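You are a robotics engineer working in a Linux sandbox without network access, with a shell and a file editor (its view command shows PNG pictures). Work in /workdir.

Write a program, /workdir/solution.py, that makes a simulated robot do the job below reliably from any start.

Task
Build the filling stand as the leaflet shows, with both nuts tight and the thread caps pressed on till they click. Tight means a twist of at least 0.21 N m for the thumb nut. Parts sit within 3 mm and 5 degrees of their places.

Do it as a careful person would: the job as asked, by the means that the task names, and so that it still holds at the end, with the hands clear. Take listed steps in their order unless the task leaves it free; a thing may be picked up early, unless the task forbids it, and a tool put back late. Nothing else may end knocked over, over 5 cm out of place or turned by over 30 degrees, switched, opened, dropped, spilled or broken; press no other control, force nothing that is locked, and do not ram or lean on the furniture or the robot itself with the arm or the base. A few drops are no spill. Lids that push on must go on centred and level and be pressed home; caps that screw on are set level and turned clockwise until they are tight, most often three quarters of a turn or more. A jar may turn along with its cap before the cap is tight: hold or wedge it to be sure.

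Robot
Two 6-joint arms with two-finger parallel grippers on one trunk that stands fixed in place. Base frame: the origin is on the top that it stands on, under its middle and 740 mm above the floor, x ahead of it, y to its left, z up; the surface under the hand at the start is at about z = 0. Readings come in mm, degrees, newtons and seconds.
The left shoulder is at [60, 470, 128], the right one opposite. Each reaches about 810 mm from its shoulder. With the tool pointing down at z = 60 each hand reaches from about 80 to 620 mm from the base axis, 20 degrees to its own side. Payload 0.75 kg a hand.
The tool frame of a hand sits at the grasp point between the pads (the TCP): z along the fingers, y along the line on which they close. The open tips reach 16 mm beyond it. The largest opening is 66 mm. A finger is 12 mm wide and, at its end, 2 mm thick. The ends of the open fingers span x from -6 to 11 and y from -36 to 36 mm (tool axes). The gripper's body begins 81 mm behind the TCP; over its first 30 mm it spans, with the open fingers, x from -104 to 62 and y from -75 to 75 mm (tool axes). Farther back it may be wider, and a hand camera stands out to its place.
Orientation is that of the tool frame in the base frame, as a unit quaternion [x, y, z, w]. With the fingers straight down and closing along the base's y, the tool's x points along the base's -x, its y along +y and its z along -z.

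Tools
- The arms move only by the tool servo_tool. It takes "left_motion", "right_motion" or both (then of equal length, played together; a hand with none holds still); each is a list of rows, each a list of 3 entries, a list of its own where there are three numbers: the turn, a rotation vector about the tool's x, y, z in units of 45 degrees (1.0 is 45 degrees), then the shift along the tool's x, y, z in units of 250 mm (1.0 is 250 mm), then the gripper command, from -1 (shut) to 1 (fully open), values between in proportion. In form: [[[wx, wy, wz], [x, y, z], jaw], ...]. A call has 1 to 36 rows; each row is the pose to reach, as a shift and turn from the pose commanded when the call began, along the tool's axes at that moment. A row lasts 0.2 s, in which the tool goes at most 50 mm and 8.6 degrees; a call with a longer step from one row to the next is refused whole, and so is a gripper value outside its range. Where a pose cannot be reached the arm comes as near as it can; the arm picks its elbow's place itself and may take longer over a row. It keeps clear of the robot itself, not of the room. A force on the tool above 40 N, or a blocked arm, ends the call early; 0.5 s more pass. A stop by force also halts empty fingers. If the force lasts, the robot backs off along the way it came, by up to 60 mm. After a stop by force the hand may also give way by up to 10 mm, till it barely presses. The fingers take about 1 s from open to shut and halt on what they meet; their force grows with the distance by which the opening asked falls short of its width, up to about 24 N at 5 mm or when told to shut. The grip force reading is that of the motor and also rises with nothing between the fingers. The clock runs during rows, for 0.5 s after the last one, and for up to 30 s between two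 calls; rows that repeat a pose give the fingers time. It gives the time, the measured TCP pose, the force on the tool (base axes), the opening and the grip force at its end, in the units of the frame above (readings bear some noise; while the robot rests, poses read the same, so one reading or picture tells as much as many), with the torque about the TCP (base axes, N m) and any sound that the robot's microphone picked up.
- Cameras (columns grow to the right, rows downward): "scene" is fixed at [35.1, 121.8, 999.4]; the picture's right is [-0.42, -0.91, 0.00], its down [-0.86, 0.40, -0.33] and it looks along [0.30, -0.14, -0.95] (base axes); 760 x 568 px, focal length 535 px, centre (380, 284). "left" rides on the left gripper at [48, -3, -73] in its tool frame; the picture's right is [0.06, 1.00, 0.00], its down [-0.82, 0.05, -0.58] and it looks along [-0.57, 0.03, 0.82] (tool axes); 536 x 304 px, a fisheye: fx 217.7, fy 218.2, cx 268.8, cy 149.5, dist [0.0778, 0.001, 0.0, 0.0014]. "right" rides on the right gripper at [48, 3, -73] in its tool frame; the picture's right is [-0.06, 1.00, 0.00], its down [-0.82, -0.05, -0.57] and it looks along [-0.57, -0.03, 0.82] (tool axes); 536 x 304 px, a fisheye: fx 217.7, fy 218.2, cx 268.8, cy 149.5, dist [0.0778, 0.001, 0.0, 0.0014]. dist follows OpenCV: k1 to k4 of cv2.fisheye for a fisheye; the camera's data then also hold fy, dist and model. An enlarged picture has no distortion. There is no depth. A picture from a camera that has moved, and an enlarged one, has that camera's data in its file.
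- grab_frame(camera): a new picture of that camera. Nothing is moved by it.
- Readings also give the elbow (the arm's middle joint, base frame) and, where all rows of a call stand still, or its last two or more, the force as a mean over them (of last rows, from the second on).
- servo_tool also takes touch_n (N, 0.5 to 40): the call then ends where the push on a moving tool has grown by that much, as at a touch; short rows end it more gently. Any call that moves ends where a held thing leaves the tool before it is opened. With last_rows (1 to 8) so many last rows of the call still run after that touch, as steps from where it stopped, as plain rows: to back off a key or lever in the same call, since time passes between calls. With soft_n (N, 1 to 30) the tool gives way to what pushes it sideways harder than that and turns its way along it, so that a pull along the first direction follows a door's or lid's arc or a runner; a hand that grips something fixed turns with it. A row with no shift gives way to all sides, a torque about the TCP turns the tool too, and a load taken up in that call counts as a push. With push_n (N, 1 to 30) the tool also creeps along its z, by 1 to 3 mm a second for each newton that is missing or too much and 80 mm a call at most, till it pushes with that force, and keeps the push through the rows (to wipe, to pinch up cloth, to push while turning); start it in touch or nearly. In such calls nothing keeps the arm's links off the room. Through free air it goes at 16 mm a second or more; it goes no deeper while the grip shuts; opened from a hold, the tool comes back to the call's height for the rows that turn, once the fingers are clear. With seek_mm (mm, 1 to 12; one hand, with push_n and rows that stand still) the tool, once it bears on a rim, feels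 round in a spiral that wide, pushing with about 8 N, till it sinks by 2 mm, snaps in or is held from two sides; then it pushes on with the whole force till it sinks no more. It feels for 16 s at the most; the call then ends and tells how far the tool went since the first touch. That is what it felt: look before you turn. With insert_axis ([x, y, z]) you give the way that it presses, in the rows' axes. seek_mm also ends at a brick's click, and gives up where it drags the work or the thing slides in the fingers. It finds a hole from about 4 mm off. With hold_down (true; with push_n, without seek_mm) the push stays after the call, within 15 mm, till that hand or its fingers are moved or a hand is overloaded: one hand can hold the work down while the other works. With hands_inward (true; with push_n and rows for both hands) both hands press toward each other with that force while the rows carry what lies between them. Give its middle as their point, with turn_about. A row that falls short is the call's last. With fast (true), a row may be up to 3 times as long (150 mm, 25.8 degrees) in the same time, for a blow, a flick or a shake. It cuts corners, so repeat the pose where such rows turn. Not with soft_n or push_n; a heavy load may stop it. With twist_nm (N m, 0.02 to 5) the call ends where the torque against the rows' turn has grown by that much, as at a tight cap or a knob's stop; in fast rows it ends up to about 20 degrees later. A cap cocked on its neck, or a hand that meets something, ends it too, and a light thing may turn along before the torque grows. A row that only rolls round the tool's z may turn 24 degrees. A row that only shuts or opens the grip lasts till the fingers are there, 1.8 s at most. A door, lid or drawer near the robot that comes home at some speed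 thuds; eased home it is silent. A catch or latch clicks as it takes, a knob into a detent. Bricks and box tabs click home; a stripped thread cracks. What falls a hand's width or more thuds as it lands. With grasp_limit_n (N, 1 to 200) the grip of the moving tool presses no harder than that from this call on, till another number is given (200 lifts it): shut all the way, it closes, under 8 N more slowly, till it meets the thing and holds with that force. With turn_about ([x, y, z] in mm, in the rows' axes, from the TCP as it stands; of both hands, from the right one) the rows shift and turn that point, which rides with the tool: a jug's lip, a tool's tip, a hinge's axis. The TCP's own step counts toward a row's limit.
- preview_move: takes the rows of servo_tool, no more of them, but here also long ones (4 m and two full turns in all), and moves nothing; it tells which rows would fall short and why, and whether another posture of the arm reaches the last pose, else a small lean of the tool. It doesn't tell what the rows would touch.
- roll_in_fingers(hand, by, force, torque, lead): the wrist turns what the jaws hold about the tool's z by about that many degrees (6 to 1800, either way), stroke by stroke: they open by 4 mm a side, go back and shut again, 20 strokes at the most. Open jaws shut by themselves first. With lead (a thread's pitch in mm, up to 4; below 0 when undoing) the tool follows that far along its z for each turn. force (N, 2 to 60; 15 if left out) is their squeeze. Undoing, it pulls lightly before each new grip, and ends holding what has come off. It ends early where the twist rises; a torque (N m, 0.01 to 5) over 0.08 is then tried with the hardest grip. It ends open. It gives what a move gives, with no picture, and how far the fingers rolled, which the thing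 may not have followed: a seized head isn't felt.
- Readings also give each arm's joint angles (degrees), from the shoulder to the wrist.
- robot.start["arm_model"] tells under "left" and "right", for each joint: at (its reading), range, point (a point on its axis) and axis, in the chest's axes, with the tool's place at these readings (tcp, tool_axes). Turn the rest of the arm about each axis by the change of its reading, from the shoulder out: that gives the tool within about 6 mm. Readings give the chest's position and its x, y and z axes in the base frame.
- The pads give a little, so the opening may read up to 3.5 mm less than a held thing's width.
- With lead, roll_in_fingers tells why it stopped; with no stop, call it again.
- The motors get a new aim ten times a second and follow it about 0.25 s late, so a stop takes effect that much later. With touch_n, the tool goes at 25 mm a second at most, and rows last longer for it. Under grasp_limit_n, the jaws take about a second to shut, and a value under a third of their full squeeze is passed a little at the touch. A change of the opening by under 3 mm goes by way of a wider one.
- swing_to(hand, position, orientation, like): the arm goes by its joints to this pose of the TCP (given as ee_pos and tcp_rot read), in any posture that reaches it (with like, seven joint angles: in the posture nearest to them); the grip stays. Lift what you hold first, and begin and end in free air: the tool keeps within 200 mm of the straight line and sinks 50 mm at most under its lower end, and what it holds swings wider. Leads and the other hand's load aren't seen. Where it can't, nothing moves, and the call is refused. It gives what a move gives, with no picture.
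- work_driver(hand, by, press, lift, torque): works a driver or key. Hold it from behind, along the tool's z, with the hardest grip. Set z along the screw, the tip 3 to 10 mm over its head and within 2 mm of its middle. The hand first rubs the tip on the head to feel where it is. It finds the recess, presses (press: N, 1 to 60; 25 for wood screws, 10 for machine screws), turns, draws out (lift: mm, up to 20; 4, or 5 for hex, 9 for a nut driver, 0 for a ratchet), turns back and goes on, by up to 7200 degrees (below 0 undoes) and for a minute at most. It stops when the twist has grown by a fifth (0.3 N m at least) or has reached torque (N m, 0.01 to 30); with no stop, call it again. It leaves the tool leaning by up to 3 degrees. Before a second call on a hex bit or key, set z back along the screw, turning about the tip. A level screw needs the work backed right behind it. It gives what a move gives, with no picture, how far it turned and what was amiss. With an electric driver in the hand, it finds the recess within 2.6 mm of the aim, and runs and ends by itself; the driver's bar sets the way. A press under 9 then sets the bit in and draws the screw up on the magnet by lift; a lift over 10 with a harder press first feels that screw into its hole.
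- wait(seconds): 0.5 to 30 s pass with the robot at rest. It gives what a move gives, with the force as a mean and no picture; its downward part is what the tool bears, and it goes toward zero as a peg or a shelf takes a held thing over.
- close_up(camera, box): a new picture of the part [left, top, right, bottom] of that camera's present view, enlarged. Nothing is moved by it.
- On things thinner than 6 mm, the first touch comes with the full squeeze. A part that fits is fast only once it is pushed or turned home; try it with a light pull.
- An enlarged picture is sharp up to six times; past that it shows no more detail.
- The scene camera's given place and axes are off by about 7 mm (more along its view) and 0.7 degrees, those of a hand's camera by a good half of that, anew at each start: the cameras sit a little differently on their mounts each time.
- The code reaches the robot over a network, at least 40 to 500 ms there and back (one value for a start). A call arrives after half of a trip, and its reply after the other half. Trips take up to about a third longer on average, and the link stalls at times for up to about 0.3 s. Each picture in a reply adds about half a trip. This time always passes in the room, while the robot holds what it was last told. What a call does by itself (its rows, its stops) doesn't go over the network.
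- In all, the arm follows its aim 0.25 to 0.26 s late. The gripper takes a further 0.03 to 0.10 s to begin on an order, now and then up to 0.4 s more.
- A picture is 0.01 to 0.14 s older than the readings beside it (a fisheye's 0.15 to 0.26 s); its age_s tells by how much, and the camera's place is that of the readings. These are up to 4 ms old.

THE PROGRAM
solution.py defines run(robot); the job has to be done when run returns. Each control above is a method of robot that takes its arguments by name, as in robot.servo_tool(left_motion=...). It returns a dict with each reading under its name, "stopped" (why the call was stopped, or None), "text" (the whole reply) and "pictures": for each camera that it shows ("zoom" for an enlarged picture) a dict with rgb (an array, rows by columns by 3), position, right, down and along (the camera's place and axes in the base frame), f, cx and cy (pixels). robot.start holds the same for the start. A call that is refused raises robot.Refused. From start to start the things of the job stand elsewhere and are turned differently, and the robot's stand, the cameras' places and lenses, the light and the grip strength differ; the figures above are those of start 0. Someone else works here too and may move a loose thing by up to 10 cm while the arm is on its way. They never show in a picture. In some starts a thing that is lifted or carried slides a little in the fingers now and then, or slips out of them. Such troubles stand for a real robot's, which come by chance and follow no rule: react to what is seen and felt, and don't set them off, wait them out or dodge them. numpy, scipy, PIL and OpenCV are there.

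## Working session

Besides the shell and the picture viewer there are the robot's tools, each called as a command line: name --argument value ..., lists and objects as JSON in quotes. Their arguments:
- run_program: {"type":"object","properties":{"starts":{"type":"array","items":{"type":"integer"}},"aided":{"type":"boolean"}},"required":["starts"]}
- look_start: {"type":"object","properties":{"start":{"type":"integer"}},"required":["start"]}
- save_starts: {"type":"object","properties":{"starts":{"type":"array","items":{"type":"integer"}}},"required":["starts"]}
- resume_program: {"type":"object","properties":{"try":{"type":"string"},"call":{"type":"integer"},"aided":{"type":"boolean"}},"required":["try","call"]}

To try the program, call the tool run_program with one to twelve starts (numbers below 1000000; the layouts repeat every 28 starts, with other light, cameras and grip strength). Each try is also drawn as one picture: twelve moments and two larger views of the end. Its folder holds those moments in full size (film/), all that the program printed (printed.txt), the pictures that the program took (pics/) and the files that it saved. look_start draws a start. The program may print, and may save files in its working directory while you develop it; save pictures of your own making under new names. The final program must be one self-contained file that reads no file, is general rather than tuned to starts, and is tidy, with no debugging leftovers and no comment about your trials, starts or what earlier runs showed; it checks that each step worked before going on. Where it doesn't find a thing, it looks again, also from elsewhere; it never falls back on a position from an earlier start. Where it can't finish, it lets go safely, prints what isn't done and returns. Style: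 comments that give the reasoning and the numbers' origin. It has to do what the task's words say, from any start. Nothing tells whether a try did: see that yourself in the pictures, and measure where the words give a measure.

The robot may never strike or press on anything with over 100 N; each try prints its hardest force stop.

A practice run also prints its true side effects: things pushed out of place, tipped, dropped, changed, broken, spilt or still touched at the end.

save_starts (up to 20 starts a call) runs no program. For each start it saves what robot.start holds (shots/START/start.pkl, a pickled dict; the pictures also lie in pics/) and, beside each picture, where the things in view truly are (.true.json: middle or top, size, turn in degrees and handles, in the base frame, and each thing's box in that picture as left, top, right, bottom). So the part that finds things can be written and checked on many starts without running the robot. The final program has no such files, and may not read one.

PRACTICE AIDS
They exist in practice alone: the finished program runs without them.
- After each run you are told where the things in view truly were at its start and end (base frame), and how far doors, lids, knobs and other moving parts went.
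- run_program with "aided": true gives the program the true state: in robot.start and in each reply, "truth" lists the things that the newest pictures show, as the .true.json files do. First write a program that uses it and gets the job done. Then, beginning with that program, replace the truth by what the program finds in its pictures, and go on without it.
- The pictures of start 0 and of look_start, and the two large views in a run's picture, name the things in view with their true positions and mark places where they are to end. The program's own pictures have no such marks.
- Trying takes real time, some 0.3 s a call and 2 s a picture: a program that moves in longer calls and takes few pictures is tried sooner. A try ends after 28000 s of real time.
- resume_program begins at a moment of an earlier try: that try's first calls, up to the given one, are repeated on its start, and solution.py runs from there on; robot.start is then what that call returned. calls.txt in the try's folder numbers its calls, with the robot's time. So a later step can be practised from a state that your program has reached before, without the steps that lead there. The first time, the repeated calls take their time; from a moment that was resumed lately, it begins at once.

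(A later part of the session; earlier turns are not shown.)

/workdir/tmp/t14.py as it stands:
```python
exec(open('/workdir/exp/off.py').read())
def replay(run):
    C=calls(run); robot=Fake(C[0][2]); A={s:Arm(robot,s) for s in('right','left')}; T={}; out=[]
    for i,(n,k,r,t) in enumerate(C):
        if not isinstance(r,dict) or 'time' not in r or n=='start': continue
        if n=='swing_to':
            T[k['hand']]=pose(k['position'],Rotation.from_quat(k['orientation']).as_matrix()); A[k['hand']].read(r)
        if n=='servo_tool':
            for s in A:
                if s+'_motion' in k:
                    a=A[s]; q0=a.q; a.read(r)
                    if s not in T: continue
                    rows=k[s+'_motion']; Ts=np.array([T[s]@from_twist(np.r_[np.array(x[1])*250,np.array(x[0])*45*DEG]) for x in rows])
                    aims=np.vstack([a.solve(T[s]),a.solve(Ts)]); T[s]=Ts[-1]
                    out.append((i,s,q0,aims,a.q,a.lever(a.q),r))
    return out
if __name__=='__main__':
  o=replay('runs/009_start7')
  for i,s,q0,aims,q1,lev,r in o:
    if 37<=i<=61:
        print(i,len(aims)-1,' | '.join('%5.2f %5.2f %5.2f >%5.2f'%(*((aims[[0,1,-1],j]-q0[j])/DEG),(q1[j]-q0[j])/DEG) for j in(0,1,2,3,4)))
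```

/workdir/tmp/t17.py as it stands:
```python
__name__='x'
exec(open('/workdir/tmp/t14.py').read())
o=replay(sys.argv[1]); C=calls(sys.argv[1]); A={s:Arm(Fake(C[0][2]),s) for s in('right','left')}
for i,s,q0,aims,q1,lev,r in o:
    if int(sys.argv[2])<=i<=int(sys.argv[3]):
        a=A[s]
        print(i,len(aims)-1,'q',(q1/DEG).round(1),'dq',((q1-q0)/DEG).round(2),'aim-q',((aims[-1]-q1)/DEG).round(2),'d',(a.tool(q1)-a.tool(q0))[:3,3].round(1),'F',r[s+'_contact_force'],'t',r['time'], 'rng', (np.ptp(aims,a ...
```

run_program --starts '[0,1,3,4,6,7,8,15]' --aided true

```text
start 0: the program ran to its end; ended at 1992 s after 920 calls; force stops 0; side effects: none; picture: runs/012_start0/film.png
truly, at the start (base frame, mm): stand base middle [298.0, -110.0, 111.0], turned -87.0 degrees; drip tray middle [408.0, -90.0, 11.0], turned -89.0 degrees; uncapped bottle middle [293.0, -457.0, 77.0], turned 155.0 degrees; filling funnel middle [346.0, 107.0, 41.0], turned -92.0 degrees; funnel rail middle [509.0, -115.0, 18.0], turned -90.0 degrees; uncapped bottle middle [565.0, -418.0, 77.0], turned 100.0 degrees; filling funnel middle [569.0, 166.0, 39.0], turned 108.0 degrees; strainer middle [381.0, -407.0, 9.0], turned -13.0 degrees; strainer middle [220.0, -371.0, 9.0], turned 31.0 degrees; uncapped bottle middle [341.0, -316.0, 77.0], turned -21.0 degrees; filling funnel middle [258.0, 109.0, 41.0], turned -92.0 degrees; funnel lid middle [360.0, 232.0, 13.0], turned -72.0 degrees; funnel lid middle [477.0, 231.0, 13.0], turned 98.0 degrees; spacer middle [148.0, 143.0, 25.0], turned 77.0 degrees; strainer middle [138.0, -105.0, 9.0], turned 10.0 degrees; spacer middle [470.0, -297.0, 25.0], turned 140.0 degrees
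truly, at the end (base frame, mm): stand base middle [305.0, -137.0, 111.0], turned -88.0 degrees; drip tray middle [305.0, -137.0, 25.0], turned -88.0 degrees; uncapped bottle middle [304.0, -137.0, 95.0], turned -158.0 degrees; filling funnel middle [346.0, 107.0, 41.0], turned -92.0 degrees; funnel rail middle [305.0, -137.0, 188.0], turned -88.0 degrees; uncapped bottle middle [307.0, -204.0, 95.0], turned 147.0 degrees; filling funnel middle [569.0, 166.0, 39.0], turned 108.0 degrees; strainer middle [381.0, -407.0, 9.0], turned -13.0 degrees; strainer middle [220.0, -371.0, 9.0], turned 31.0 degrees; uncapped bottle middle [301.0, -71.0, 95.0], turned -20.0 degrees; filling funnel middle [258.0, 109.0, 41.0], turned -92.0 degrees; funnel lid middle [360.0, 232.0, 13.0], turned -72.0 degrees; funnel lid middle [477.0, 231.0, 13.0], turned 98.0 degrees; spacer middle [300.0, -9.0, 159.0], turned 98.0 degrees; strainer middle [138.0, -105.0, 9.0], turned 10.0 degrees; spacer middle [310.0, -265.0, 159.0], turned 113.0 degrees
nut: the stand is not where it was
nut: the base is not to be seen
nut: the base is not to be seen
nut: the base is not to be seen
nut: the base is not to be seen
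nut: the base is not to be seen
nut: the base is not to be seen
nut: the base is not to be seen
nut: the base is not to be seen
nut: the base is not to be seen
nut: the base is not to be seen
nut: the base is not to be seen
nut: the base is not to be seen
nut: the base is not to be seen
nut: the base is not to be seen
nut: the base is not to be seen
nut: the base is not to be seen
nut: the base is not to be seen
nut: the base is not to be seen
Not done: nut, cap, funnel, strainer, lid
real 2591 s, cpu 123 s, 920 calls, 326 MB

start 1: the program ran to its end; ended at 1736 s after 940 calls; force stops 8, the hardest at 40 N; side effects: none; picture: runs/012_start1/film.png
truly, at the start (base frame, mm): stand base middle [327.0, -172.0, 111.0], turned -93.0 degrees; drip tray middle [433.0, -169.0, 11.0], turned -90.0 degrees; uncapped bottle middle [154.0, -125.0, 77.0], turned -167.0 degrees; filling funnel middle [177.0, 64.0, 39.0], turned 90.0 degrees; funnel rail middle [506.0, -144.0, 18.0], turned -89.0 degrees; uncapped bottle middle [338.0, -463.0, 77.0], turned 125.0 degrees; filling funnel middle [551.0, 120.0, 39.0], turned -151.0 degrees; strainer middle [455.0, -428.0, 9.0], turned 157.0 degrees; strainer middle [596.0, -515.0, 9.0], turned -41.0 degrees; uncapped bottle middle [434.0, -341.0, 77.0], turned -85.0 degrees; filling funnel middle [404.0, 125.0, 39.0], turned -174.0 degrees; funnel lid middle [196.0, -35.0, 13.0], turned -10.0 degrees; funnel lid middle [55.0, 114.0, 13.0], turned -25.0 degrees; spacer middle [220.0, -148.0, 25.0], turned -153.0 degrees; strainer middle [114.0, -314.0, 9.0], turned -131.0 degrees; spacer middle [252.0, -388.0, 25.0], turned 109.0 degrees
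truly, at the end (base frame, mm): stand base middle [248.0, -130.0, 111.0], turned -107.0 degrees; drip tray middle [247.0, -130.0, 25.0], turned -107.0 degrees; uncapped bottle middle [227.0, -195.0, 95.0], turned 147.0 degrees; filling funnel middle [177.0, 64.0, 39.0], turned 90.0 degrees; funnel rail middle [249.0, -129.0, 188.0], turned -107.0 degrees; uncapped bottle middle [247.0, -129.0, 95.0], turned 153.0 degrees; filling funnel middle [551.0, 120.0, 39.0], turned -151.0 degrees; strainer middle [455.0, -428.0, 9.0], turned 157.0 degrees; strainer middle [596.0, -515.0, 9.0], turned -41.0 degrees; uncapped bottle middle [267.0, -65.0, 95.0], turned -58.0 degrees; filling funnel middle [404.0, 125.0, 39.0], turned -174.0 degrees; funnel lid middle [196.0, -35.0, 13.0], turned -10.0 degrees; funnel lid middle [55.0, 114.0, 13.0], turned -25.0 degrees; spacer middle [285.0, -8.0, 159.0], turned -161.0 degrees; strainer middle [114.0, -314.0, 9.0], turned -131.0 degrees; spacer middle [211.0, -252.0, 159.0], turned 108.0 degrees
nut: the nut is not on its stud
nut: the stand is not where it was
nut: the right arm was stopped: stopped in row 2 (right hand): the held thing left the tool; the commanded pose is now the measured one
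nut: the right arm was stopped: stopped in row 2 (right hand): the held thing left the tool; the commanded pose is now the measured one
nut: the right arm was stopped: stopped in row 2 (right hand): the held thing left the tool; the commanded pose is now the measured one
nut: the right arm was stopped: stopped in row 2 (right hand): the force on the tool passed its limit at 40 N (the readings are from after the stop); the commanded pose is now the measured one
nut: the right arm was stopped: stopped in row 2 (right hand): the force on the tool passed its limit at 40 N (the readings are from after the stop); the commanded pose is now the measured one
nut: that is out of the right arm's reach
WATCHDOG real-time limit of the development build
real 2601 s, cpu 94 s, 940 calls, 298 MB

start 3: the program crashed; ended at 1346 s after 872 calls; force stops 1, the hardest at 40 N; side effects: fill rail is still touched; fill nut is still touched; picture: runs/012_start3/film.png
truly, at the start (base frame, mm): stand base middle [318.0, -115.0, 111.0], turned -90.0 degrees; drip tray middle [420.0, -138.0, 11.0], turned -91.0 degrees; uncapped bottle middle [357.0, -396.0, 77.0], turned -133.0 degrees; filling funnel middle [114.0, -146.0, 39.0], turned 178.0 degrees; funnel rail middle [502.0, -123.0, 18.0], turned -91.0 degrees; uncapped bottle middle [111.0, -293.0, 77.0], turned -121.0 degrees; filling funnel middle [444.0, 98.0, 41.0], turned -94.0 degrees; strainer middle [462.0, -341.0, 9.0], turned -81.0 degrees; strainer middle [579.0, -451.0, 9.0], turned -154.0 degrees; uncapped bottle middle [336.0, -311.0, 77.0], turned -21.0 degrees; filling funnel middle [138.0, -66.0, 39.0], turned 87.0 degrees; funnel lid middle [324.0, 231.0, 13.0], turned -71.0 degrees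; funnel lid middle [605.0, 125.0, 13.0], turned 147.0 degrees; spacer middle [98.0, 46.0, 25.0], turned -141.0 degrees; strainer middle [396.0, -474.0, 9.0], turned -167.0 degrees; spacer middle [185.0, -233.0, 25.0], turned 123.0 degrees
truly, at the end (base frame, mm): stand base middle [338.0, -120.0, 111.0], turned -98.0 degrees; drip tray middle [339.0, -120.0, 25.0], turned -98.0 degrees; uncapped bottle middle [328.0, -185.0, 95.0], turned -95.0 degrees; filling funnel middle [114.0, -146.0, 39.0], turned 178.0 degrees; funnel rail middle [338.0, -121.0, 188.0], turned -98.0 degrees; uncapped bottle middle [339.0, -122.0, 95.0], turned -159.0 degrees; filling funnel middle [444.0, 98.0, 41.0], turned -94.0 degrees; strainer middle [462.0, -341.0, 9.0], turned -81.0 degrees; strainer middle [579.0, -451.0, 9.0], turned -154.0 degrees; uncapped bottle middle [349.0, -53.0, 95.0], turned -44.0 degrees; filling funnel middle [138.0, -66.0, 39.0], turned 87.0 degrees; funnel lid middle [324.0, 231.0, 13.0], turned -71.0 degrees; funnel lid middle [605.0, 125.0, 13.0], turned 147.0 degrees; spacer middle [357.0, 6.0, 159.0], turned -74.0 degrees; strainer middle [396.0, -474.0, 9.0], turned -167.0 degrees; spacer middle [320.0, -247.0, 159.0], turned 101.0 degrees
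opped in row 2 (left hand): the force on the tool passed its limit at 40 N (the readings are from after the stop); the commanded pose is now the measured one
  r = _umath_linalg.det(a, signature=signature)
real 2261 s, cpu 74 s, 872 calls, 298 MB
Traceback (most recent call last):
  File "solution.py", line 1818, in run
    _run(_Guard(robot, DOG_LIMIT))
    ~~~~^^^^^^^^^^^^^^^^^^^^^^^^^^
  File "solution.py", line 1693, in run
    Job(robot).build()
    ~~~~~~~~~~~~~~~~^^
  File "solution.py", line 1684, in build
    while steps and self.step(steps[0]):
                    ~~~~~~~~~^^^^^^^^^^
  File "solution.py", line 1672, in step
    if self.advance(kind):
       ~~~~~~~~~~~~^^^^^^
  File "solution.py", line 1715, in <lambda>
    f = getattr(cls, name); setattr(cls, name, lambda s, *a, **k: g(f, s, *a, **k))
                                                                  ~^^^^^^^^^^^^^^^
  File "solution.py", line 1776, in _
    return f(s, kind)
  File "solution.py", line 1642, in advance
    hands.tighten(nut, NUT_HOME)
    ~~~~~~~~~~~~~^^^^^^^^^^^^^^^
  File "solution.py", line 1476, in tighten
    stopped = arm.follow(path, step=48.0, twist_nm=0.1)
  File "solution.py", line 208, in follow
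    moves = to_twist(inv(T[:-1]) @ T[1:])
  File "solution.py", line 68, in to_twist
    return np.concatenate([T[..., :3, 3], Rotation.from_matrix(T[..., :3, :3]).as_rotvec()], -1)
                                          ~~~~~~~~~~~~~~~~~~~~^^^^^^^^^^^^^^^^
  File "scipy/spatial/transform/_rotation.pyx", line 1159, in scipy.spatial.transform._rotation.Rotation.from_matrix
numpy.linalg.LinAlgError: SVD did not converge

start 4: the program ran to its end; ended at 928 s after 492 calls; force stops 1, the hardest at 40 N; side effects: none; picture: runs/012_start4/film.png
truly, at the start (base frame, mm): stand base middle [333.0, -106.0, 111.0], turned -89.0 degrees; drip tray middle [428.0, -115.0, 11.0], turned -90.0 degrees; uncapped bottle middle [267.0, -489.0, 77.0], turned 89.0 degrees; filling funnel middle [296.0, 147.0, 39.0], turned 3.0 degrees; funnel rail middle [501.0, -104.0, 18.0], turned -90.0 degrees; uncapped bottle middle [207.0, -297.0, 77.0], turned 112.0 degrees; filling funnel middle [432.0, 148.0, 39.0], turned -91.0 degrees; strainer middle [546.0, -397.0, 9.0], turned -54.0 degrees; strainer middle [285.0, -317.0, 9.0], turned 99.0 degrees; uncapped bottle middle [378.0, -332.0, 77.0], turned -145.0 degrees; filling funnel middle [139.0, -93.0, 39.0], turned 99.0 degrees; funnel lid middle [139.0, 212.0, 13.0], turned 38.0 degrees; funnel lid middle [533.0, 180.0, 13.0], turned 159.0 degrees; spacer middle [170.0, -15.0, 25.0], turned -23.0 degrees; strainer middle [383.0, -448.0, 9.0], turned 158.0 degrees; spacer middle [140.0, -369.0, 25.0], turned -104.0 degrees
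truly, at the end (base frame, mm): stand base middle [333.0, -106.0, 111.0], turned -89.0 degrees; drip tray middle [334.0, -107.0, 25.0], turned -90.0 degrees; uncapped bottle middle [336.0, -175.0, 95.0], turned -136.0 degrees; filling funnel middle [296.0, 147.0, 39.0], turned 3.0 degrees; funnel rail middle [333.0, -106.0, 188.0], turned -90.0 degrees; uncapped bottle middle [334.0, -106.0, 95.0], turned 113.0 degrees; filling funnel middle [432.0, 148.0, 39.0], turned -91.0 degrees; strainer middle [546.0, -397.0, 9.0], turned -54.0 degrees; strainer middle [285.0, -317.0, 9.0], turned 99.0 degrees; uncapped bottle middle [332.0, -41.0, 95.0], turned -115.0 degrees; filling funnel middle [139.0, -93.0, 39.0], turned 99.0 degrees; funnel lid middle [139.0, 212.0, 13.0], turned 38.0 degrees; funnel lid middle [533.0, 180.0, 13.0], turned 159.0 degrees; spacer middle [332.0, 22.0, 159.0], turned 11.0 degrees; strainer middle [383.0, -448.0, 9.0], turned 158.0 degrees; spacer middle [334.0, -235.0, 159.0], turned -110.0 degrees
nut: the left arm was stopped: stopped in row 2 (left hand): the force on the tool passed its limit at 40 N (the readings are from after the stop); the commanded pose is now the measured one
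nut: that is out of the left arm's reach
nut: that is out of the left arm's reach
nut: that is out of the left arm's reach
nut: that is out of the left arm's reach
nut: that is out of the left arm's reach
nut: that is out of the left arm's reach
nut: that is out of the left arm's reach
nut: that is out of the left arm's reach
nut: that is out of the left arm's reach
nut: that is out of the left arm's reach
nut: that is out of the left arm's reach
nut: that is out of the left arm's reach
nut: that is out of the left arm's reach
nut: that is out of the left arm's reach
nut: that is out of the left arm's reach
nut: that is out of the left arm's reach
nut: that is out of the left arm's reach
nut: that is out of the left arm's reach
Not done: nut, cap, funnel, strainer, lid
real 1330 s, cpu 61 s, 492 calls, 297 MB

start 6: the program ran to its end; ended at 1670 s after 729 calls; force stops 0; side effects: none; picture: runs/012_start6/film.png
truly, at the start (base frame, mm): stand base middle [314.0, -179.0, 111.0], turned -93.0 degrees; drip tray middle [430.0, -172.0, 11.0], turned -93.0 degrees; uncapped bottle middle [217.0, -522.0, 77.0], turned 110.0 degrees; filling funnel middle [257.0, 138.0, 39.0], turned 0.0 degrees; funnel rail middle [509.0, -165.0, 18.0], turned -90.0 degrees; uncapped bottle middle [436.0, -496.0, 77.0], turned 32.0 degrees; filling funnel middle [505.0, 48.0, 22.0], turned 62.0 degrees; strainer middle [456.0, -371.0, 9.0], turned 146.0 degrees; strainer middle [153.0, -272.0, 9.0], turned -3.0 degrees; uncapped bottle middle [187.0, -372.0, 77.0], turned 45.0 degrees; filling funnel middle [260.0, 47.0, 41.0], turned -90.0 degrees; funnel lid middle [599.0, 133.0, 13.0], turned -155.0 degrees; funnel lid middle [387.0, 176.0, 13.0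], turned 144.0 degrees; spacer middle [88.0, -142.0, 25.0], turned 39.0 degrees; strainer middle [553.0, -533.0, 9.0], turned 141.0 degrees; spacer middle [300.0, -406.0, 25.0], turned -51.0 degrees
truly, at the end (base frame, mm): stand base middle [314.0, -179.0, 111.0], turned -93.0 degrees; drip tray middle [313.0, -180.0, 25.0], turned -93.0 degrees; uncapped bottle middle [307.0, -249.0, 95.0], turned -178.0 degrees; filling funnel middle [257.0, 138.0, 39.0], turned 0.0 degrees; funnel rail middle [509.0, -165.0, 18.0], turned -90.0 degrees; uncapped bottle middle [313.0, -149.0, 93.0], turned 73.0 degrees; filling funnel middle [506.0, 53.0, 19.0], turned 47.0 degrees; strainer middle [456.0, -371.0, 9.0], turned 146.0 degrees; strainer middle [153.0, -272.0, 9.0], turned -3.0 degrees; uncapped bottle middle [325.0, -91.0, 97.0], turned 62.0 degrees; filling funnel middle [262.0, 42.0, 41.0], turned -86.0 degrees; funnel lid middle [599.0, 133.0, 13.0], turned -155.0 degrees; funnel lid middle [387.0, 176.0, 13.0], turned 144.0 degrees; spacer middle [88.0, -142.0, 25.0], turned 39.0 degrees; strainer middle [553.0, -533.0, 9.0], turned 141.0 degrees; spacer middle [300.0, -406.0, 25.0], turned -51.0 degrees
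tray: the tray is not where it was
bottle: the bottle does not go in
bottle: the fingers met 0 mm instead of the bottle
bottle: the bottle is not where it was
bottle: the fingers met 0 mm instead of the bottle
bottle: the fingers met 1 mm instead of the bottle
bottle: the fingers met 0 mm instead of the bottle
bottle: the fingers met 0 mm instead of the bottle
Not done: bottle, spacer, rail, nut, cap, funnel, strainer, lid
real 2361 s, cpu 357 s, 729 calls, 484 MB

start 7: the program ran to its end; ended at 506 s after 272 calls; force stops 0; side effects: none; picture: runs/012_start7/film.png
truly, at the start (base frame, mm): stand base middle [313.0, -140.0, 111.0], turned -90.0 degrees; drip tray middle [421.0, -140.0, 11.0], turned -90.0 degrees; uncapped bottle middle [496.0, -322.0, 77.0], turned -154.0 degrees; filling funnel middle [42.0, 152.0, 39.0], turned 102.0 degrees; funnel rail middle [509.0, -115.0, 18.0], turned -90.0 degrees; uncapped bottle middle [145.0, -336.0, 77.0], turned -28.0 degrees; filling funnel middle [93.0, 9.0, 39.0], turned -96.0 degrees; strainer middle [130.0, -252.0, 9.0], turned 121.0 degrees; strainer middle [466.0, -403.0, 9.0], turned -15.0 degrees; uncapped bottle middle [391.0, -475.0, 77.0], turned 101.0 degrees; filling funnel middle [80.0, -98.0, 39.0], turned 83.0 degrees; funnel lid middle [435.0, 178.0, 13.0], turned 121.0 degrees; funnel lid middle [504.0, 283.0, 13.0], turned -135.0 degrees; spacer middle [236.0, -120.0, 25.0], turned 133.0 degrees; strainer middle [252.0, -456.0, 9.0], turned 16.0 degrees; spacer middle [360.0, -371.0, 25.0], turned -3.0 degrees
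truly, at the end (base frame, mm): stand base middle [313.0, -140.0, 111.0], turned -90.0 degrees; drip tray middle [313.0, -140.0, 25.0], turned -90.0 degrees; uncapped bottle middle [314.0, -142.0, 95.0], turned -125.0 degrees; filling funnel middle [42.0, 152.0, 39.0], turned 102.0 degrees; funnel rail middle [313.0, -140.0, 188.0], turned 90.0 degrees; uncapped bottle middle [311.0, -73.0, 95.0], turned -28.0 degrees; filling funnel middle [93.0, 9.0, 39.0], turned -96.0 degrees; strainer middle [130.0, -252.0, 9.0], turned 121.0 degrees; strainer middle [466.0, -403.0, 9.0], turned -15.0 degrees; uncapped bottle middle [311.0, -208.0, 95.0], turned 131.0 degrees; filling funnel middle [80.0, -98.0, 39.0], turned 83.0 degrees; funnel lid middle [435.0, 178.0, 13.0], turned 121.0 degrees; funnel lid middle [504.0, 283.0, 13.0], turned -135.0 degrees; spacer middle [313.0, -12.0, 159.0], turned 168.0 degrees; strainer middle [252.0, -456.0, 9.0], turned 16.0 degrees; spacer middle [313.0, -268.0, 159.0], turned 5.0 degrees
rail: the right arm was stopped: refused: row 5 steps farther than a row can; nothing moved
nut: that is out of the right arm's reach
nut: that is out of the right arm's reach
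nut: that is out of the right arm's reach
nut: that is out of the right arm's reach
nut: that is out of the right arm's reach
nut: that is out of the right arm's reach
nut: that is out of the right arm's reach
nut: that is out of the right arm's reach
nut: that is out of the right arm's reach
nut: that is out of the right arm's reach
nut: that is out of the right arm's reach
nut: that is out of the right arm's reach
nut: that is out of the right arm's reach
nut: that is out of the right arm's reach
nut: that is out of the right arm's reach
nut: that is out of the right arm's reach
nut: that is out of the right arm's reach
nut: that is out of the right arm's reach
nut: that is out of the right arm's reach
Not done: nut, cap, funnel, strainer, lid
real 723 s, cpu 53 s, 272 calls, 298 MB

start 8: the program ran to its end; ended at 871 s after 418 calls; force stops 1, the hardest at 40 N; side effects: none; picture: runs/012_start8/film.png
truly, at the start (base frame, mm): stand base middle [318.0, -115.0, 111.0], turned -90.0 degrees; drip tray middle [419.0, -99.0, 11.0], turned -90.0 degrees; uncapped bottle middle [217.0, -326.0, 77.0], turned 116.0 degrees; filling funnel middle [243.0, 147.0, 39.0], turned 92.0 degrees; funnel rail middle [500.0, -131.0, 18.0], turned -91.0 degrees; uncapped bottle middle [141.0, -199.0, 77.0], turned -123.0 degrees; filling funnel middle [506.0, 102.0, 19.0], turned 111.0 degrees; strainer middle [590.0, -373.0, 9.0], turned 112.0 degrees; strainer middle [314.0, -516.0, 9.0], turned 163.0 degrees; uncapped bottle middle [407.0, -354.0, 77.0], turned 149.0 degrees; filling funnel middle [93.0, 101.0, 39.0], turned 129.0 degrees; funnel lid middle [123.0, -82.0, 13.0], turned -39.0 degrees; funnel lid middle [507.0, 269.0, 13.0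], turned 4.0 degrees; spacer middle [374.0, 232.0, 25.0], turned 140.0 degrees; strainer middle [304.0, -347.0, 9.0], turned -84.0 degrees; spacer middle [513.0, -356.0, 25.0], turned -124.0 degrees
truly, at the end (base frame, mm): stand base middle [327.0, -115.0, 111.0], turned -94.0 degrees; drip tray middle [328.0, -115.0, 25.0], turned -94.0 degrees; uncapped bottle middle [323.0, -182.0, 95.0], turned 112.0 degrees; filling funnel middle [243.0, 147.0, 39.0], turned 92.0 degrees; funnel rail middle [328.0, -115.0, 188.0], turned -94.0 degrees; uncapped bottle middle [333.0, -46.0, 95.0], turned -142.0 degrees; filling funnel middle [506.0, 102.0, 19.0], turned 111.0 degrees; strainer middle [590.0, -373.0, 9.0], turned 112.0 degrees; strainer middle [314.0, -516.0, 9.0], turned 163.0 degrees; uncapped bottle middle [328.0, -114.0, 95.0], turned 175.0 degrees; filling funnel middle [93.0, 101.0, 39.0], turned 129.0 degrees; funnel lid middle [123.0, -82.0, 13.0], turned -39.0 degrees; funnel lid middle [507.0, 269.0, 13.0], turned 4.0 degrees; spacer middle [336.0, 13.0, 159.0], turned 147.0 degrees; strainer middle [304.0, -347.0, 9.0], turned -84.0 degrees; spacer middle [318.0, -242.0, 159.0], turned -99.0 degrees
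nut: the left arm was stopped: stopped in row 2 (left hand): the held thing left the tool; the commanded pose is now the measured one
nut: that is out of the left arm's reach
nut: that is out of the left arm's reach
nut: that is out of the left arm's reach
nut: that is out of the left arm's reach
nut: that is out of the left arm's reach
nut: that is out of the left arm's reach
nut: that is out of the left arm's reach
nut: that is out of the left arm's reach
nut: that is out of the left arm's reach
nut: that is out of the left arm's reach
nut: that is out of the left arm's reach
nut: that is out of the left arm's reach
nut: that is out of the left arm's reach
nut: that is out of the left arm's reach
nut: that is out of the left arm's reach
nut: that is out of the left arm's reach
nut: that is out of the left arm's reach
nut: that is out of the left arm's reach
Not done: nut, cap, funnel, strainer, lid
real 1252 s, cpu 64 s, 418 calls, 372 MB

start 15: the program ran to its end; ended at 1648 s after 873 calls; force stops 1, the hardest at 40 N; side effects: none; picture: runs/012_start15/film.png
truly, at the start (base frame, mm): stand base middle [281.0, -103.0, 111.0], turned -96.0 degrees; drip tray middle [404.0, -100.0, 11.0], turned -83.0 degrees; uncapped bottle middle [115.0, -177.0, 77.0], turned -23.0 degrees; filling funnel middle [103.0, 15.0, 39.0], turned 19.0 degrees; funnel rail middle [509.0, -115.0, 18.0], turned -90.0 degrees; uncapped bottle middle [240.0, -303.0, 26.0], turned -2.0 degrees; filling funnel middle [505.0, 74.0, 22.0], turned -18.0 degrees; strainer middle [357.0, -468.0, 9.0], turned -60.0 degrees; strainer middle [342.0, -368.0, 9.0], turned -34.0 degrees; uncapped bottle middle [436.0, -320.0, 77.0], turned 3.0 degrees; filling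 funnel middle [233.0, 232.0, 39.0], turned 19.0 degrees; funnel lid middle [354.0, 203.0, 13.0], turned -97.0 degrees; funnel lid middle [408.0, 287.0, 13.0], turned -77.0 degrees; spacer middle [423.0, 186.0, 25.0], turned 128.0 degrees; strainer middle [476.0, -454.0, 9.0], turned -106.0 degrees; spacer middle [151.0, -238.0, 25.0], turned -179.0 degrees
truly, at the end (base frame, mm): stand base middle [328.0, -87.0, 111.0], turned -87.0 degrees; drip tray middle [328.0, -88.0, 25.0], turned -87.0 degrees; uncapped bottle middle [328.0, -88.0, 95.0], turned -34.0 degrees; filling funnel middle [103.0, 15.0, 39.0], turned 19.0 degrees; funnel rail middle [328.0, -86.0, 188.0], turned -87.0 degrees; uncapped bottle middle [325.0, -21.0, 95.0], turned 69.0 degrees; filling funnel middle [505.0, 74.0, 22.0], turned -18.0 degrees; strainer middle [357.0, -468.0, 9.0], turned -60.0 degrees; strainer middle [342.0, -368.0, 9.0], turned -34.0 degrees; uncapped bottle middle [330.0, -156.0, 95.0], turned 52.0 degrees; filling funnel middle [233.0, 232.0, 39.0], turned 19.0 degrees; funnel lid middle [354.0, 203.0, 13.0], turned -97.0 degrees; funnel lid middle [408.0, 287.0, 13.0], turned -77.0 degrees; spacer middle [320.0, 41.0, 159.0], turned 116.0 degrees; strainer middle [476.0, -454.0, 9.0], turned -106.0 degrees; spacer middle [335.0, -214.0, 159.0], turned 168.0 degrees
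nut: the left arm was stopped: stopped in row 5 (left hand): the force on the tool passed its limit at 40 N (the readings are from after the stop); the commanded pose is now the measured one
nut: the left arm was stopped: stopped in row 2 (left hand): the held thing left the tool; the commanded pose is now the measured one
nut: the left arm was stopped: stopped in row 2 (left hand): the held thing left the tool; the commanded pose is now the measured one
nut: the left arm was stopped: stopped in row 2 (left hand): the held thing left the tool; the commanded pose is now the measured one
nut: the left arm was stopped: stopped in row 1 (left hand): the held thing left the tool; the commanded pose is now the measured one
nut: the left arm was stopped: stopped in row 2 (left hand): the held thing left the tool; the commanded pose is now the measured one
nut: the left arm was stopped: stopped in row 1 (left hand): the held thing left the tool; the commanded pose is now the measured one
nut: the left arm was stopped: stopped in row 2 (left hand): the held thing left the tool; the commanded pose is now the measured one
nut: the stand is not where it was
WATCHDOG real-time limit of the development build
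real 2600 s, cpu 90 s, 873 calls, 452 MB
```

```bash
cd /workdir; for s in 0 4; do echo == $s; grep -v "fit .* loose\|grip" runs/012_start$s/trace.txt | cut -c1-130 | awk '/PICK nut/{p=1} p' | head -62; done
```

```text
== 0
 204 PICK nut [ 405. -319.   -0.] right cost 1.6 lean 20 to [288.  17. 200.]
 207    settle [0.1 0.  1.3] -> [0.1 0.  1.3] 0
 211    fit nut held hand n90 b73 r87 moved [-0.4  0.1  0.2  0.3  0.3 -0. ]
 213    settle [-0.8 -0.6  3.9] -> [-0.2 -0.6  4.3] 1
 218    sink 11.3 -> -1.3 rel [ 0.1  0.  13.7] 5
 221    fit nut seated hand n93 b78 t94 r71 moved [-0.2 -0.2 -0.3 -0.1 -0.4  0. ]
 221 PLACED nut seated True sure True fast False [-0.2 -0.2 -0.3 -0.1 -0.4  0. ]
 224    fit nut seated hand n88 b89 r90 moved [ 0.1 -0.   0.5 -0.1 -0.   0. ]
 225    settle [-0.5  0.3 -0.7] -> [-0.5  0.3 -0.7] 0
 228    stroke from 7.9 turned 290 twist -0.03 w 26.4 lean 0 [-0.5  0.   7.1]
 232    fit nut seated hand n80 b77 r88 moved [-0.  -0.  -0.5  0.  -0.  -0. ]
 234    settle [ 0.1  0.9 -5.7] -> [-0.3  0.3 -1.4] 2
 237    stroke from 7.4 turned 290 twist -0.07 w 26.3 lean 0 [-0.5  0.2  8.3]
 241    fit nut seated hand n78 b78 r89 moved [-0.   0.  -0.9  0.  -0.1 -0. ]
 242    settle [-0.   0.4 -4.8] -> [ 0.7 -0.1  1.6] 1
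 245    stroke from 6.4 turned 290 twist 0.08 w 26.2 lean 0 [-0.8 -0.8  9.2]
 249    fit nut seated hand n84 b79 r93 moved [-0.   0.  -1.1  0.  -0.  -0. ]
 250    settle [-0.3  0.  -3.5] -> [0.3 0.4 2. ] 1
 253    stroke from 5.3 turned 290 twist -0.08 w 26.0 lean 0 [-0.6 -0.3 11.4]
 257    fit nut seated hand n76 b76 r94 moved [-0.   0.  -0.9 -0.   0.   0. ]
 260    settle [-0.4  0.8 -0.7] -> [-0.3 -0.1 -0.7] 3
 263    stroke from 4.5 turned 290 twist 0.01 w 26.2 lean 0 [-0.5 -0.   6.6]
 267    fit nut seated hand n81 b86 r93 moved [ 0.  0. -1.  0. -0. -0.]
 268    settle [-1.   0.3 -5.4] -> [ 0.1 -0.1  1.5] 1
 271    stroke from 3.5 turned 290 twist 0.01 w 26.3 lean 0 [-0.3 -0.   8.9]
 275    fit nut seated hand n80 b83 r93 moved [ 0.   0.  -1.1  0.1 -0.  -0. ]
 276    settle [-0.8  0.5 -1.5] -> [ 0.5 -0.1 -2.2] 1
 279    stroke from 2.4 turned 290 twist -0.03 w 26.1 lean 0 [-0.3 -0.1  5.4]
 283    fit nut seated hand n12 b19 r8 moved [0. 0. 0. 0. 0. 0.]
 284    fit nut seated scene b1 t6 r24 moved [ 0. -0.  0. -0. -0.  0.]
 284 TROUBLE the stand is not where it was
 322 TROUBLE the base is not to be seen
 356 TROUBLE the base is not to be seen
 390 TROUBLE the base is not to be seen
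 427 TROUBLE the base is not to be seen
 461 TROUBLE the base is not to be seen
 495 TROUBLE the base is not to be seen
 532 TROUBLE the base is not to be seen
 566 TROUBLE the base is not to be seen
 600 TROUBLE the base is not to be seen
 637 TROUBLE the base is not to be seen
 673 TROUBLE the base is not to be seen
 707 TROUBLE the base is not to be seen
 743 TROUBLE the base is not to be seen
 779 TROUBLE the base is not to be seen
 813 TROUBLE the base is not to be seen
 849 TROUBLE the base is not to be seen
 885 TROUBLE the base is not to be seen
 919 TROUBLE the base is not to be seen
== 4
 264 PICK nut [430. 223.   0.] left cost 0.7 lean 10 to [318.  19. 200.]
 269    settle [-0.   1.1  1. ] -> [-0.6 -0.1  1.4] 1
 273    fit nut held hand n91 b92 t87 r95 s82 moved [-0.3 -0.1  0.2 -0.2  0.4 -0. ]
 277    settle [ 0.2 -0.4  5.7] -> [-0.3  1.1  5.1] 3
 281    sink 12.1 -> -0.0 rel [ 0.3  0.3 15. ] 4
 284    fit nut seated hand n89 b93 t90 r88 s71 moved [ 0.  -0.1 -0.1 -0.1  0.3  0. ]
 284 PLACED nut seated True sure True fast False [ 0.  -0.1 -0.1 -0.1  0.3  0. ]
 286    fit nut seated hand n94 b91 t67 r85 s75 moved [-0.1 -0.1 -0.4 -0.1  0.  -0. ]
 291    settle [-1.   0.6 -2.7] -> [-0.4  0.8  2.8] 4
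 293    stroke from 7.2 turned 101 twist -0.01 w 27.2 lean 6 [-0.3  0.  11.2]
 296    fit nut seated hand n94 b91 t85 r90 s95 moved [-0.1 -0.  -0.1 -0.1  0.1 -0. ]
 296    settle [ 0.6  0.3 -0.2] -> [ 0.6  0.3 -0.2] 0
 298    stroke from 7.0 turned 101 twist 0.03 w 26.3 lean 6 [-0.4  0.3 10.5]
 301    fit nut seated hand n92 b91 t83 r93 s100 moved [-0.  -0.  -0.2 -0.1  0.1 -0. ]
 302    settle [ 1.2 -0.1 -1.7] -> [-0.4 -0.1 -1.4] 1
 304    stroke from 6.8 turned 101 twist -0.07 w 26.5 lean 6 [-0.9  0.6 12. ]
 307    fit nut seated hand n94 b90 t81 r91 s95 moved [-0.   0.  -0.6  0.   0.   0. ]
 308    settle [ 0.8  0.7 -5. ] -> [-0.6  0.3 -2.3] 1
 310    stroke from 6.2 turned 101 twist -0.08 w 27.5 lean 6 [-1.2  0.7  8.1]
 313    fit nut seated hand n92 b90 t81 r91 s99 moved [-0.   0.  -0.1 -0.   0.  -0. ]
 315    settle [ 1.   2.2 -4.4] -> [-0.6 -0.3 -1.3] 2
 317    stroke from 6.1 turned 101 twist -0.05 w 27.6 lean 6 [-1.1  0.5 10.1]
 320    fit nut seated hand n91 b88 t76 r87 s90 moved [ 0.   0.  -0.6  0.   0.   0. ]
 321    settle [ 1.5  0.4 -2.5] -> [-0.1  0.6 -1.2] 1
 323    stroke from 5.6 turned 101 twist -0.08 w 26.1 lean 6 [-0.3  0.3 11.3]
 326    fit nut seated hand n94 b90 t81 r86 s100 moved [ 0.   0.  -0.4 -0.  -0.  -0. ]
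 328    settle [-0.6  1.2  0. ] -> [ 0.4 -0.5 -1.1] 2
 330    stroke from 5.2 turned 101 twist -0.07 w 26.7 lean 6 [ 0.   0.1 10.5]
 333    fit nut seated hand n95 b91 t79 r91 s99 moved [ 0.   0.  -0.2 -0.  -0.  -0. ]
 336    settle [ 0.4  0.1 -3.1] -> [-0.2 -0.4  1.3] 3
 338    stroke from 4.9 turned 101 twist -0.04 w 27.6 lean 6 [-0.3  0.2 13. ]
 341    fit nut seated hand n90 b89 t73 r90 s90 moved [-0.   0.  -0.6 -0.   0.   0. ]
 344    settle [ 0.6  0.3 -0.3] -> [ 0.5 -0.3  2.4] 3
 346    stroke from 4.4 turned 101 twist -0.05 w 27.5 lean 6 [ 0.7 -0.  13.5]
 349    fit nut seated hand n96 b88 t73 r88 s90 moved [ 0.   0.  -0.4 -0.  -0.  -0. ]
 349    settle [-0.3  0.   1.7] -> [-0.3  0.   1.7] 0
 351    stroke from 4.0 turned 101 twist -0.06 w 26.4 lean 6 [-0.9  0.6 13.8]
 354    fit nut seated hand n95 b88 t74 r90 s90 moved [ 0.   0.  -0.2 -0.  -0.  -0. ]
 356    settle [-0.3  1.6  0.8] -> [ 0.8 -0.   0.1] 2
 358    stroke from 3.8 turned 101 twist -0.03 w 26.6 lean 6 [-0.2  0.3 11.3]
 361    fit nut seated hand n92 b91 t83 r90 s98 moved [-0.   0.  -0.4 -0.   0.   0. ]
 361    settle [-0.2 -0.2 -2.2] -> [-0.2 -0.2 -2.2] 0
 363    stroke from 3.4 turned 101 twist -0.04 w 27.3 lean 6 [-1.2  1.   9.1]
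 366    fit nut seated hand n94 b90 t71 r91 s90 moved [ 0.   0.  -0.1 -0.  -0.  -0. ]
 367    settle [ 0.5  1.6 -2.8] -> [-0.1  0.6 -2.3] 1
 369    stroke from 3.3 turned 101 twist -0.05 w 27.5 lean 6 [0.  0.2 9.5]
 372    fit nut seated hand n96 b90 t65 r85 s90 moved [ 0.   0.  -0.8 -0.  -0.  -0. ]
 375    settle [ 0.5  0.3 -3.5] -> [0.3 0.7 2.7] 3
 377    stroke from 2.5 turned 101 twist 0.01 w 26.5 lean 6 [ 0.8  0.1 12.3]
 380    fit nut seated hand n92 b88 t63 r90 s90 moved [ 0.   0.  -0.8 -0.  -0.  -0. ]
 382    settle [ 1.4 -0.2 -7.5] -> [-0.  -0.2  1. ] 2
 384    stroke from 1.7 turned 101 twist -0.01 w 26.5 lean 6 [-0.5  0.3  8.5]
 387    fit nut seated hand n93 b93 t73 r95 s98 moved [-0.  -0.   0.6 -0.  -0.  -0. ]
 388    settle [-1.2  0.8 -4. ] -> [-0.  -0.1 -2.6] 1
 390    stroke from 2.3 turned 101 twist 0.03 w 27.1 lean 6 [0.  0.2 5.7]
 393    fit nut seated hand n93 b93 t73 r94 s95 moved [ 0.  -0.  -0.5 -0.  -0.  -0. ]
 394    settle [-0.7  1.3 -6.9] -> [-0.2 -0.5  2.5] 1
 396    stroke from 1.8 turned 101 twist -0.07 w 27.6 lean 6 [ 0.1  0.1 14.1]
 399    fit nut seated hand n91 b91 t71 r90 s90 moved [ 0.   0.  -0.3 -0.  -0.  -0. ]
 402    settle [ 1.6 -1.4 -3.2] -> [-0.1  0.6  1.2] 3
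 404    stroke from 1.5 turned 102 twist -0.07 w 26.6 lean 6 [ 1.  -0.2 12.9]
 407    fit nut seated hand n93 b93 t81 r94 s96 moved [ 0.   0.  -0.2 -0.  -0.  -0. ]
```

```bash
cd /workdir; for s in 4 8 15 3 1; do echo == $s; grep -v "fit .* loose\|grip\|fit nut seated hand n[6-9]\|settle" runs/012_start$s/trace.txt | cut -c1-130 | awk '/PICK nut/{p=1} p' | grep -B3 -A3 "TROUBLE\|!!\|wrench" | uniq -f1 | head -24; done; export OMP_NUM_THREADS=1; python3 tmp/t17.py runs/012_start0 276 283
```

```text
== 4
 413    stroke from 1.2 turned 101 twist -0.03 w 26.7 lean 6 [ 0.6 -0.  13. ]
 422    stroke from 0.7 turned 102 twist -0.02 w 26.4 lean 6 [ 1.5 -0.3 14. ]
 428    stroke from 0.3 turned 102 twist 0.07 w 26.6 lean 6 [ 0.5 -0.1 12.5]
 438    !! stopped in row 10 (left hand): the torque grew by the amount asked; the commanded pose is now the measured one None w 2
 439    stroke from 0.1 turned 62 twist -0.05 w 26.1 lean 6 [ 1.   0.2 12.7]
 441    wrench -0.21 aim-q 1.19 q 12.5 None
 442    wrench -0.25 aim-q 1.17 q 14.0 None
 443    wrench -0.22 aim-q 1.21 q 15.5 None
 444    wrench -0.31 aim-q 1.29 q 16.9 None
 445    wrench -0.33 aim-q 1.49 q 18.2 None
 446    wrench -0.38 aim-q 1.50 q 19.7 None
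 447    wrench -0.40 aim-q 1.49 q 21.2 None
 448    wrench -0.40 aim-q 1.49 q 22.7 None
 449    wrench -0.44 aim-q 1.48 q 24.2 None
 450    wrench -0.48 aim-q 1.89 q 25.3 None
 451    wrench -0.45 aim-q 1.89 q 26.8 None
 452    wrench -0.52 aim-q 1.99 q 28.2 None
 453    wrench -0.54 aim-q 2.19 q 29.5 None
 454    wrench -0.46 aim-q 1.90 q 31.3 None
 455    wrench -0.55 aim-q 2.00 q 32.7 None
 456    wrench -0.52 aim-q 1.80 q 34.4 None
 457    wrench -0.50 aim-q 2.10 q 35.6 None
 458    wrench -0.63 aim-q 2.11 q 37.1 None
 459    wrench -0.54 aim-q 2.07 q 38.6 None
== 8
 376    stroke from -0.0 turned 102 twist -0.02 w 26.8 lean 6 [-0.4  0.5 11.5]
 385    stroke from -0.1 turned 101 twist -0.09 w 26.3 lean 6 [0.2 0.1 7.8]
 391    stroke from -0.3 turned 101 twist -0.08 w 26.2 lean 6 [-0.9  0.5  5.8]
 397    !! stopped in row 10 (left hand): the force on the tool passed its limit at 40 N (the readings are from after the stop); t
 398    stroke from -0.4 turned 58 twist 0.02 w 20.9 lean 6 [-11.2  11.2  10.5]
 400    wrench -0.02 aim-q 0.19 q 9.1 None
 401    wrench -0.06 aim-q 0.49 q 10.3 None
 402    wrench -0.07 aim-q 0.42 q 11.9 None
 403    wrench -0.06 aim-q 0.40 q 13.4 None
 404    wrench -0.09 aim-q 0.71 q 14.6 None
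 405    wrench -0.06 aim-q 0.56 q 16.2 None
 406    wrench -0.17 aim-q 0.79 q 17.5 None
 407    wrench -0.21 aim-q 0.61 q 19.2 None
 408    wrench -0.15 aim-q 0.61 q 20.7 None
 409    wrench -0.33 aim-q 0.80 q 22.0 None
 410    wrench -0.16 aim-q 0.78 q 23.5 None
 411    wrench 0.20 aim-q -0.71 q 26.5 None
 412    wrench 0.03 aim-q -0.19 q 27.5 None
 413    !! stopped in row 2 (left hand): the held thing left the tool; the commanded pose is now the measured one None w 0.0
 414 TROUBLE the left arm was stopped: stopped in row 2 (left hand): the held thing left the tool; the commanded pose is now the m
 416 TROUBLE that is out of the left arm's reach
== 15
 336    stroke from 4.9 turned 290 twist -0.00 w 26.2 lean 0 [ 0.2 -0.6  8.6]
 343    stroke from 3.7 turned 290 twist 0.01 w 26.3 lean 0 [-0.1 -0.8  7.3]
 350    stroke from 2.8 turned 290 twist -0.01 w 26.5 lean 0 [-0.1 -0.2  7.4]
 356    !! stopped in row 23 (left hand): the torque grew by the amount asked; the commanded pose is now the measured one None w 2
 357    stroke from 2.0 turned 160 twist -0.05 w 26.1 lean 0 [ 0.1 -0.3  9.4]
 359    wrench -0.30 aim-q 1.07 q 1.4 None
 360    wrench -0.31 aim-q 1.02 q 3.0 None
 361    wrench -0.36 aim-q 1.11 q 4.4 None
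 362    wrench -0.39 aim-q 1.29 q 5.7 None
 363    wrench -0.38 aim-q 1.51 q 7.0 None
 364    wrench -0.39 aim-q 1.42 q 8.6 None
 365    wrench -0.41 aim-q 1.89 q 9.6 None
 366    wrench -0.39 aim-q 1.83 q 11.2 None
 367    wrench -0.43 aim-q 1.82 q 12.7 None
 368    wrench -0.44 aim-q 1.89 q 14.1 None
 369    wrench -0.51 aim-q 2.19 q 15.3 None
 370    wrench -0.51 aim-q 2.20 q 16.8 None
 371    wrench -0.62 aim-q 2.09 q 18.4 None
 372    wrench -0.58 aim-q 2.31 q 19.7 None
 373    wrench -0.57 aim-q 2.11 q 21.4 None
 374    wrench -0.55 aim-q 1.91 q 23.1 None
 375    wrench -0.54 aim-q 2.22 q 24.3 None
 376    wrench -0.52 aim-q 2.13 q 25.9 None
 377    wrench -0.53 aim-q 2.21 q 27.3 None
== 3
 266    fit nut held hand n97 b73 r83 moved [-0.2  0.   0.1 -0.   0.2  0. ] [-1.1  1.2  0.  -0.  -0.   0.2]
 267    fit nut held scene r82 s83 moved [-0. -0.  0.  0. -0.  0.]
 282    sink 11.2 -> 8.9 rel [ 0.6 -1.3 23.9] 6
 283    !! stopped in row 2 (right hand): it sank and bears again, or is held from two sides; the commanded pose is now the measur
 287 PLACED nut seated True sure True fast False [-0.  -0.2  0.2 -0.  -0.2  0. ]
 296    stroke from 8.0 turned 101 twist -0.08 w 26.5 lean 6 [-0.9 -0.1 12.3]
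 303    stroke from 7.6 turned 101 twist -0.01 w 26.4 lean 6 [-2.6  0.8 10.6]
--
 432    stroke from 1.3 turned 101 twist -0.00 w 27.2 lean 6 [-4.5 -0.1 15.8]
 442    stroke from 0.7 turned 101 twist -0.28 w 26.5 lean 6 [-6.9  0.7 13.8]
 448    stroke from 0.6 turned 102 twist 0.00 w 17.2 lean 6 [-13.9  10.8  10.1]
 455    !! stopped in row 3 (left hand): the torque grew by the amount asked; the commanded pose is now the measured one None w 26
 456    stroke from 0.6 turned 1 twist 0.01 w 26.3 lean 6 [-0.6 -2.  10.3]
 458    wrench -0.29 aim-q 1.29 q -52.3 None
 459    wrench -0.34 aim-q 1.39 q -50.9 None
 460    wrench -0.32 aim-q 1.53 q -49.5 None
 461    wrench -0.36 aim-q 1.39 q -47.9 None
 462    wrench -0.39 aim-q 1.91 q -46.9 None
 463    wrench -0.45 aim-q 1.80 q -45.3 None
 464    wrench -0.44 aim-q 1.80 q -43.8 None
 465    wrench -0.48 aim-q 2.11 q -42.6 None
 466    wrench -0.50 aim-q 1.90 q -40.9 None
 467    wrench -0.49 aim-q 2.18 q -39.7 None
 468    wrench -0.54 aim-q 2.10 q -38.1 None
== 1
 293    stroke from 4.3 turned 290 twist 0.01 w 26.6 lean 0 [ 0.6 -0.5  5.3]
 304    stroke from 3.3 turned 290 twist -0.07 w 26.5 lean 0 [ 0.7 -0.7  2.7]
 314    stroke from 2.3 turned 290 twist -0.06 w 26.6 lean 0 [ 0.4 -0.8  2.7]
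 324    !! stopped in row 5 (right hand): the force on the tool passed its limit at 40 N (the readings are from after the stop); t
 325    stroke from 1.1 turned 288 twist -0.13 w 26.9 lean 0 [3.2 2.2 5.8]
 327    wrench -0.45 aim-q 1.49 q 126.7 None
 328    wrench -0.56 aim-q 2.10 q 127.6 None
 329    wrench -0.55 aim-q 2.19 q 129.0 None
 330    wrench -0.51 aim-q 1.92 q 130.8 None
 331    wrench -0.52 aim-q 2.10 q 132.1 None
 332    wrench -0.61 aim-q 2.21 q 133.5 None
 333    wrench -0.51 aim-q 1.82 q 135.4 None
 334    wrench -0.59 aim-q 2.19 q 136.5 None
 335    wrench -0.58 aim-q 1.96 q 138.2 None
 336    wrench -0.51 aim-q 1.99 q 139.7 None
 337    wrench -0.26 aim-q 0.78 q 142.4 None
 338    wrench -0.29 aim-q 1.29 q 143.4 None
 339    wrench -0.30 aim-q 1.47 q 144.7 None
 340    wrench -0.34 aim-q 1.68 q 146.0 None
 341    wrench -0.24 aim-q 1.28 q 147.9 None
 342    wrench -0.33 aim-q 1.51 q 149.2 None
 343    wrench -0.36 aim-q 1.59 q 150.6 None
 344    wrench -0.38 aim-q 1.69 q 152.0 None
 345    wrench -0.32 aim-q 1.50 q 153.7 None
276 2 q [ -64.    32.2   45.9    2.9   99.9 -157.8] dq [-0.08 -0.01  0.18  0.38 -0.28  0.02] aim-q [ 0.05 -1.43 -0.4  -0.23  0.06 -0.09] d [ 0.8 -0.2 -0.8] F [6.5, -11.3, 4.0] t 582.0 rng 
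277 1 q [ -64.    32.1   46.4    2.7   99.6 -157.8] dq [-0.   -0.04  0.47 -0.2  -0.3   0.01] aim-q [ 0.06 -1.39 -0.87 -0.03  0.36 -0.1 ] d [-0.7 -0.2 -2.1] F [-5.3, 12.2, -6.2] t 583.6 rng 
278 36 q [-64.   32.3  46.5   2.8  99.7 113.5] dq [  0.02   0.14   0.09   0.06   0.12 271.28] aim-q [-0.02 -0.05 -0.48 -0.05 -0.13  0.89] d [ 0.1  0.6 -1.7] F [3.0, -2.7, 10.2] t 591.5 rng [  0.1   1.5   0.5   0.    0.4 272.3]
279 5 q [-64.   32.3  46.5   2.8  99.7 132. ] dq [-0.01  0.01  0.    0.02 -0.02 18.5 ] aim-q [-0.01 -1.14 -0.48 -0.07 -0.11  0.22] d [ 0.  -0.1 -0.1] F [3.0, -5.0, 3.1] t 593.5 rng 
280 1 q [-64.1  32.3  46.5   2.9  99.6 132.1] dq [-0.13  0.    0.    0.12 -0.09  0.08] aim-q [ 0.12 -1.14 -0.49 -0.18 -0.02  0.15] d [-0.5 -0.6 -0. ] F [4.1, -7.2, 3.3] t 594.4 rng 
281 36 q [ -65.3   31.9   46.5    1.9   99.4 -139. ] dq [  -1.23   -0.33    0.01   -1.01   -0.22 -271.07] aim-q [ 1.23 -1.02 -0.4   1.03  0.21 -1.09] d [-12.8  -6.6   2.8] F [-5.1, -4.6, 1.9] t 602.2 rng [  0.1   0.2   0.1   0.2   0.  272.3]
282 5 q [ -64.2   31.9   46.5    2.6   99.7 -158. ] dq [  1.12  -0.02  -0.     0.69   0.34 -18.99] aim-q [ 0.11 -0.99 -0.39  0.33 -0.13  0.07] d [10.6  6.5  0.3] F [1.5, -5.5, 4.0] t 603.8 rng 
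```

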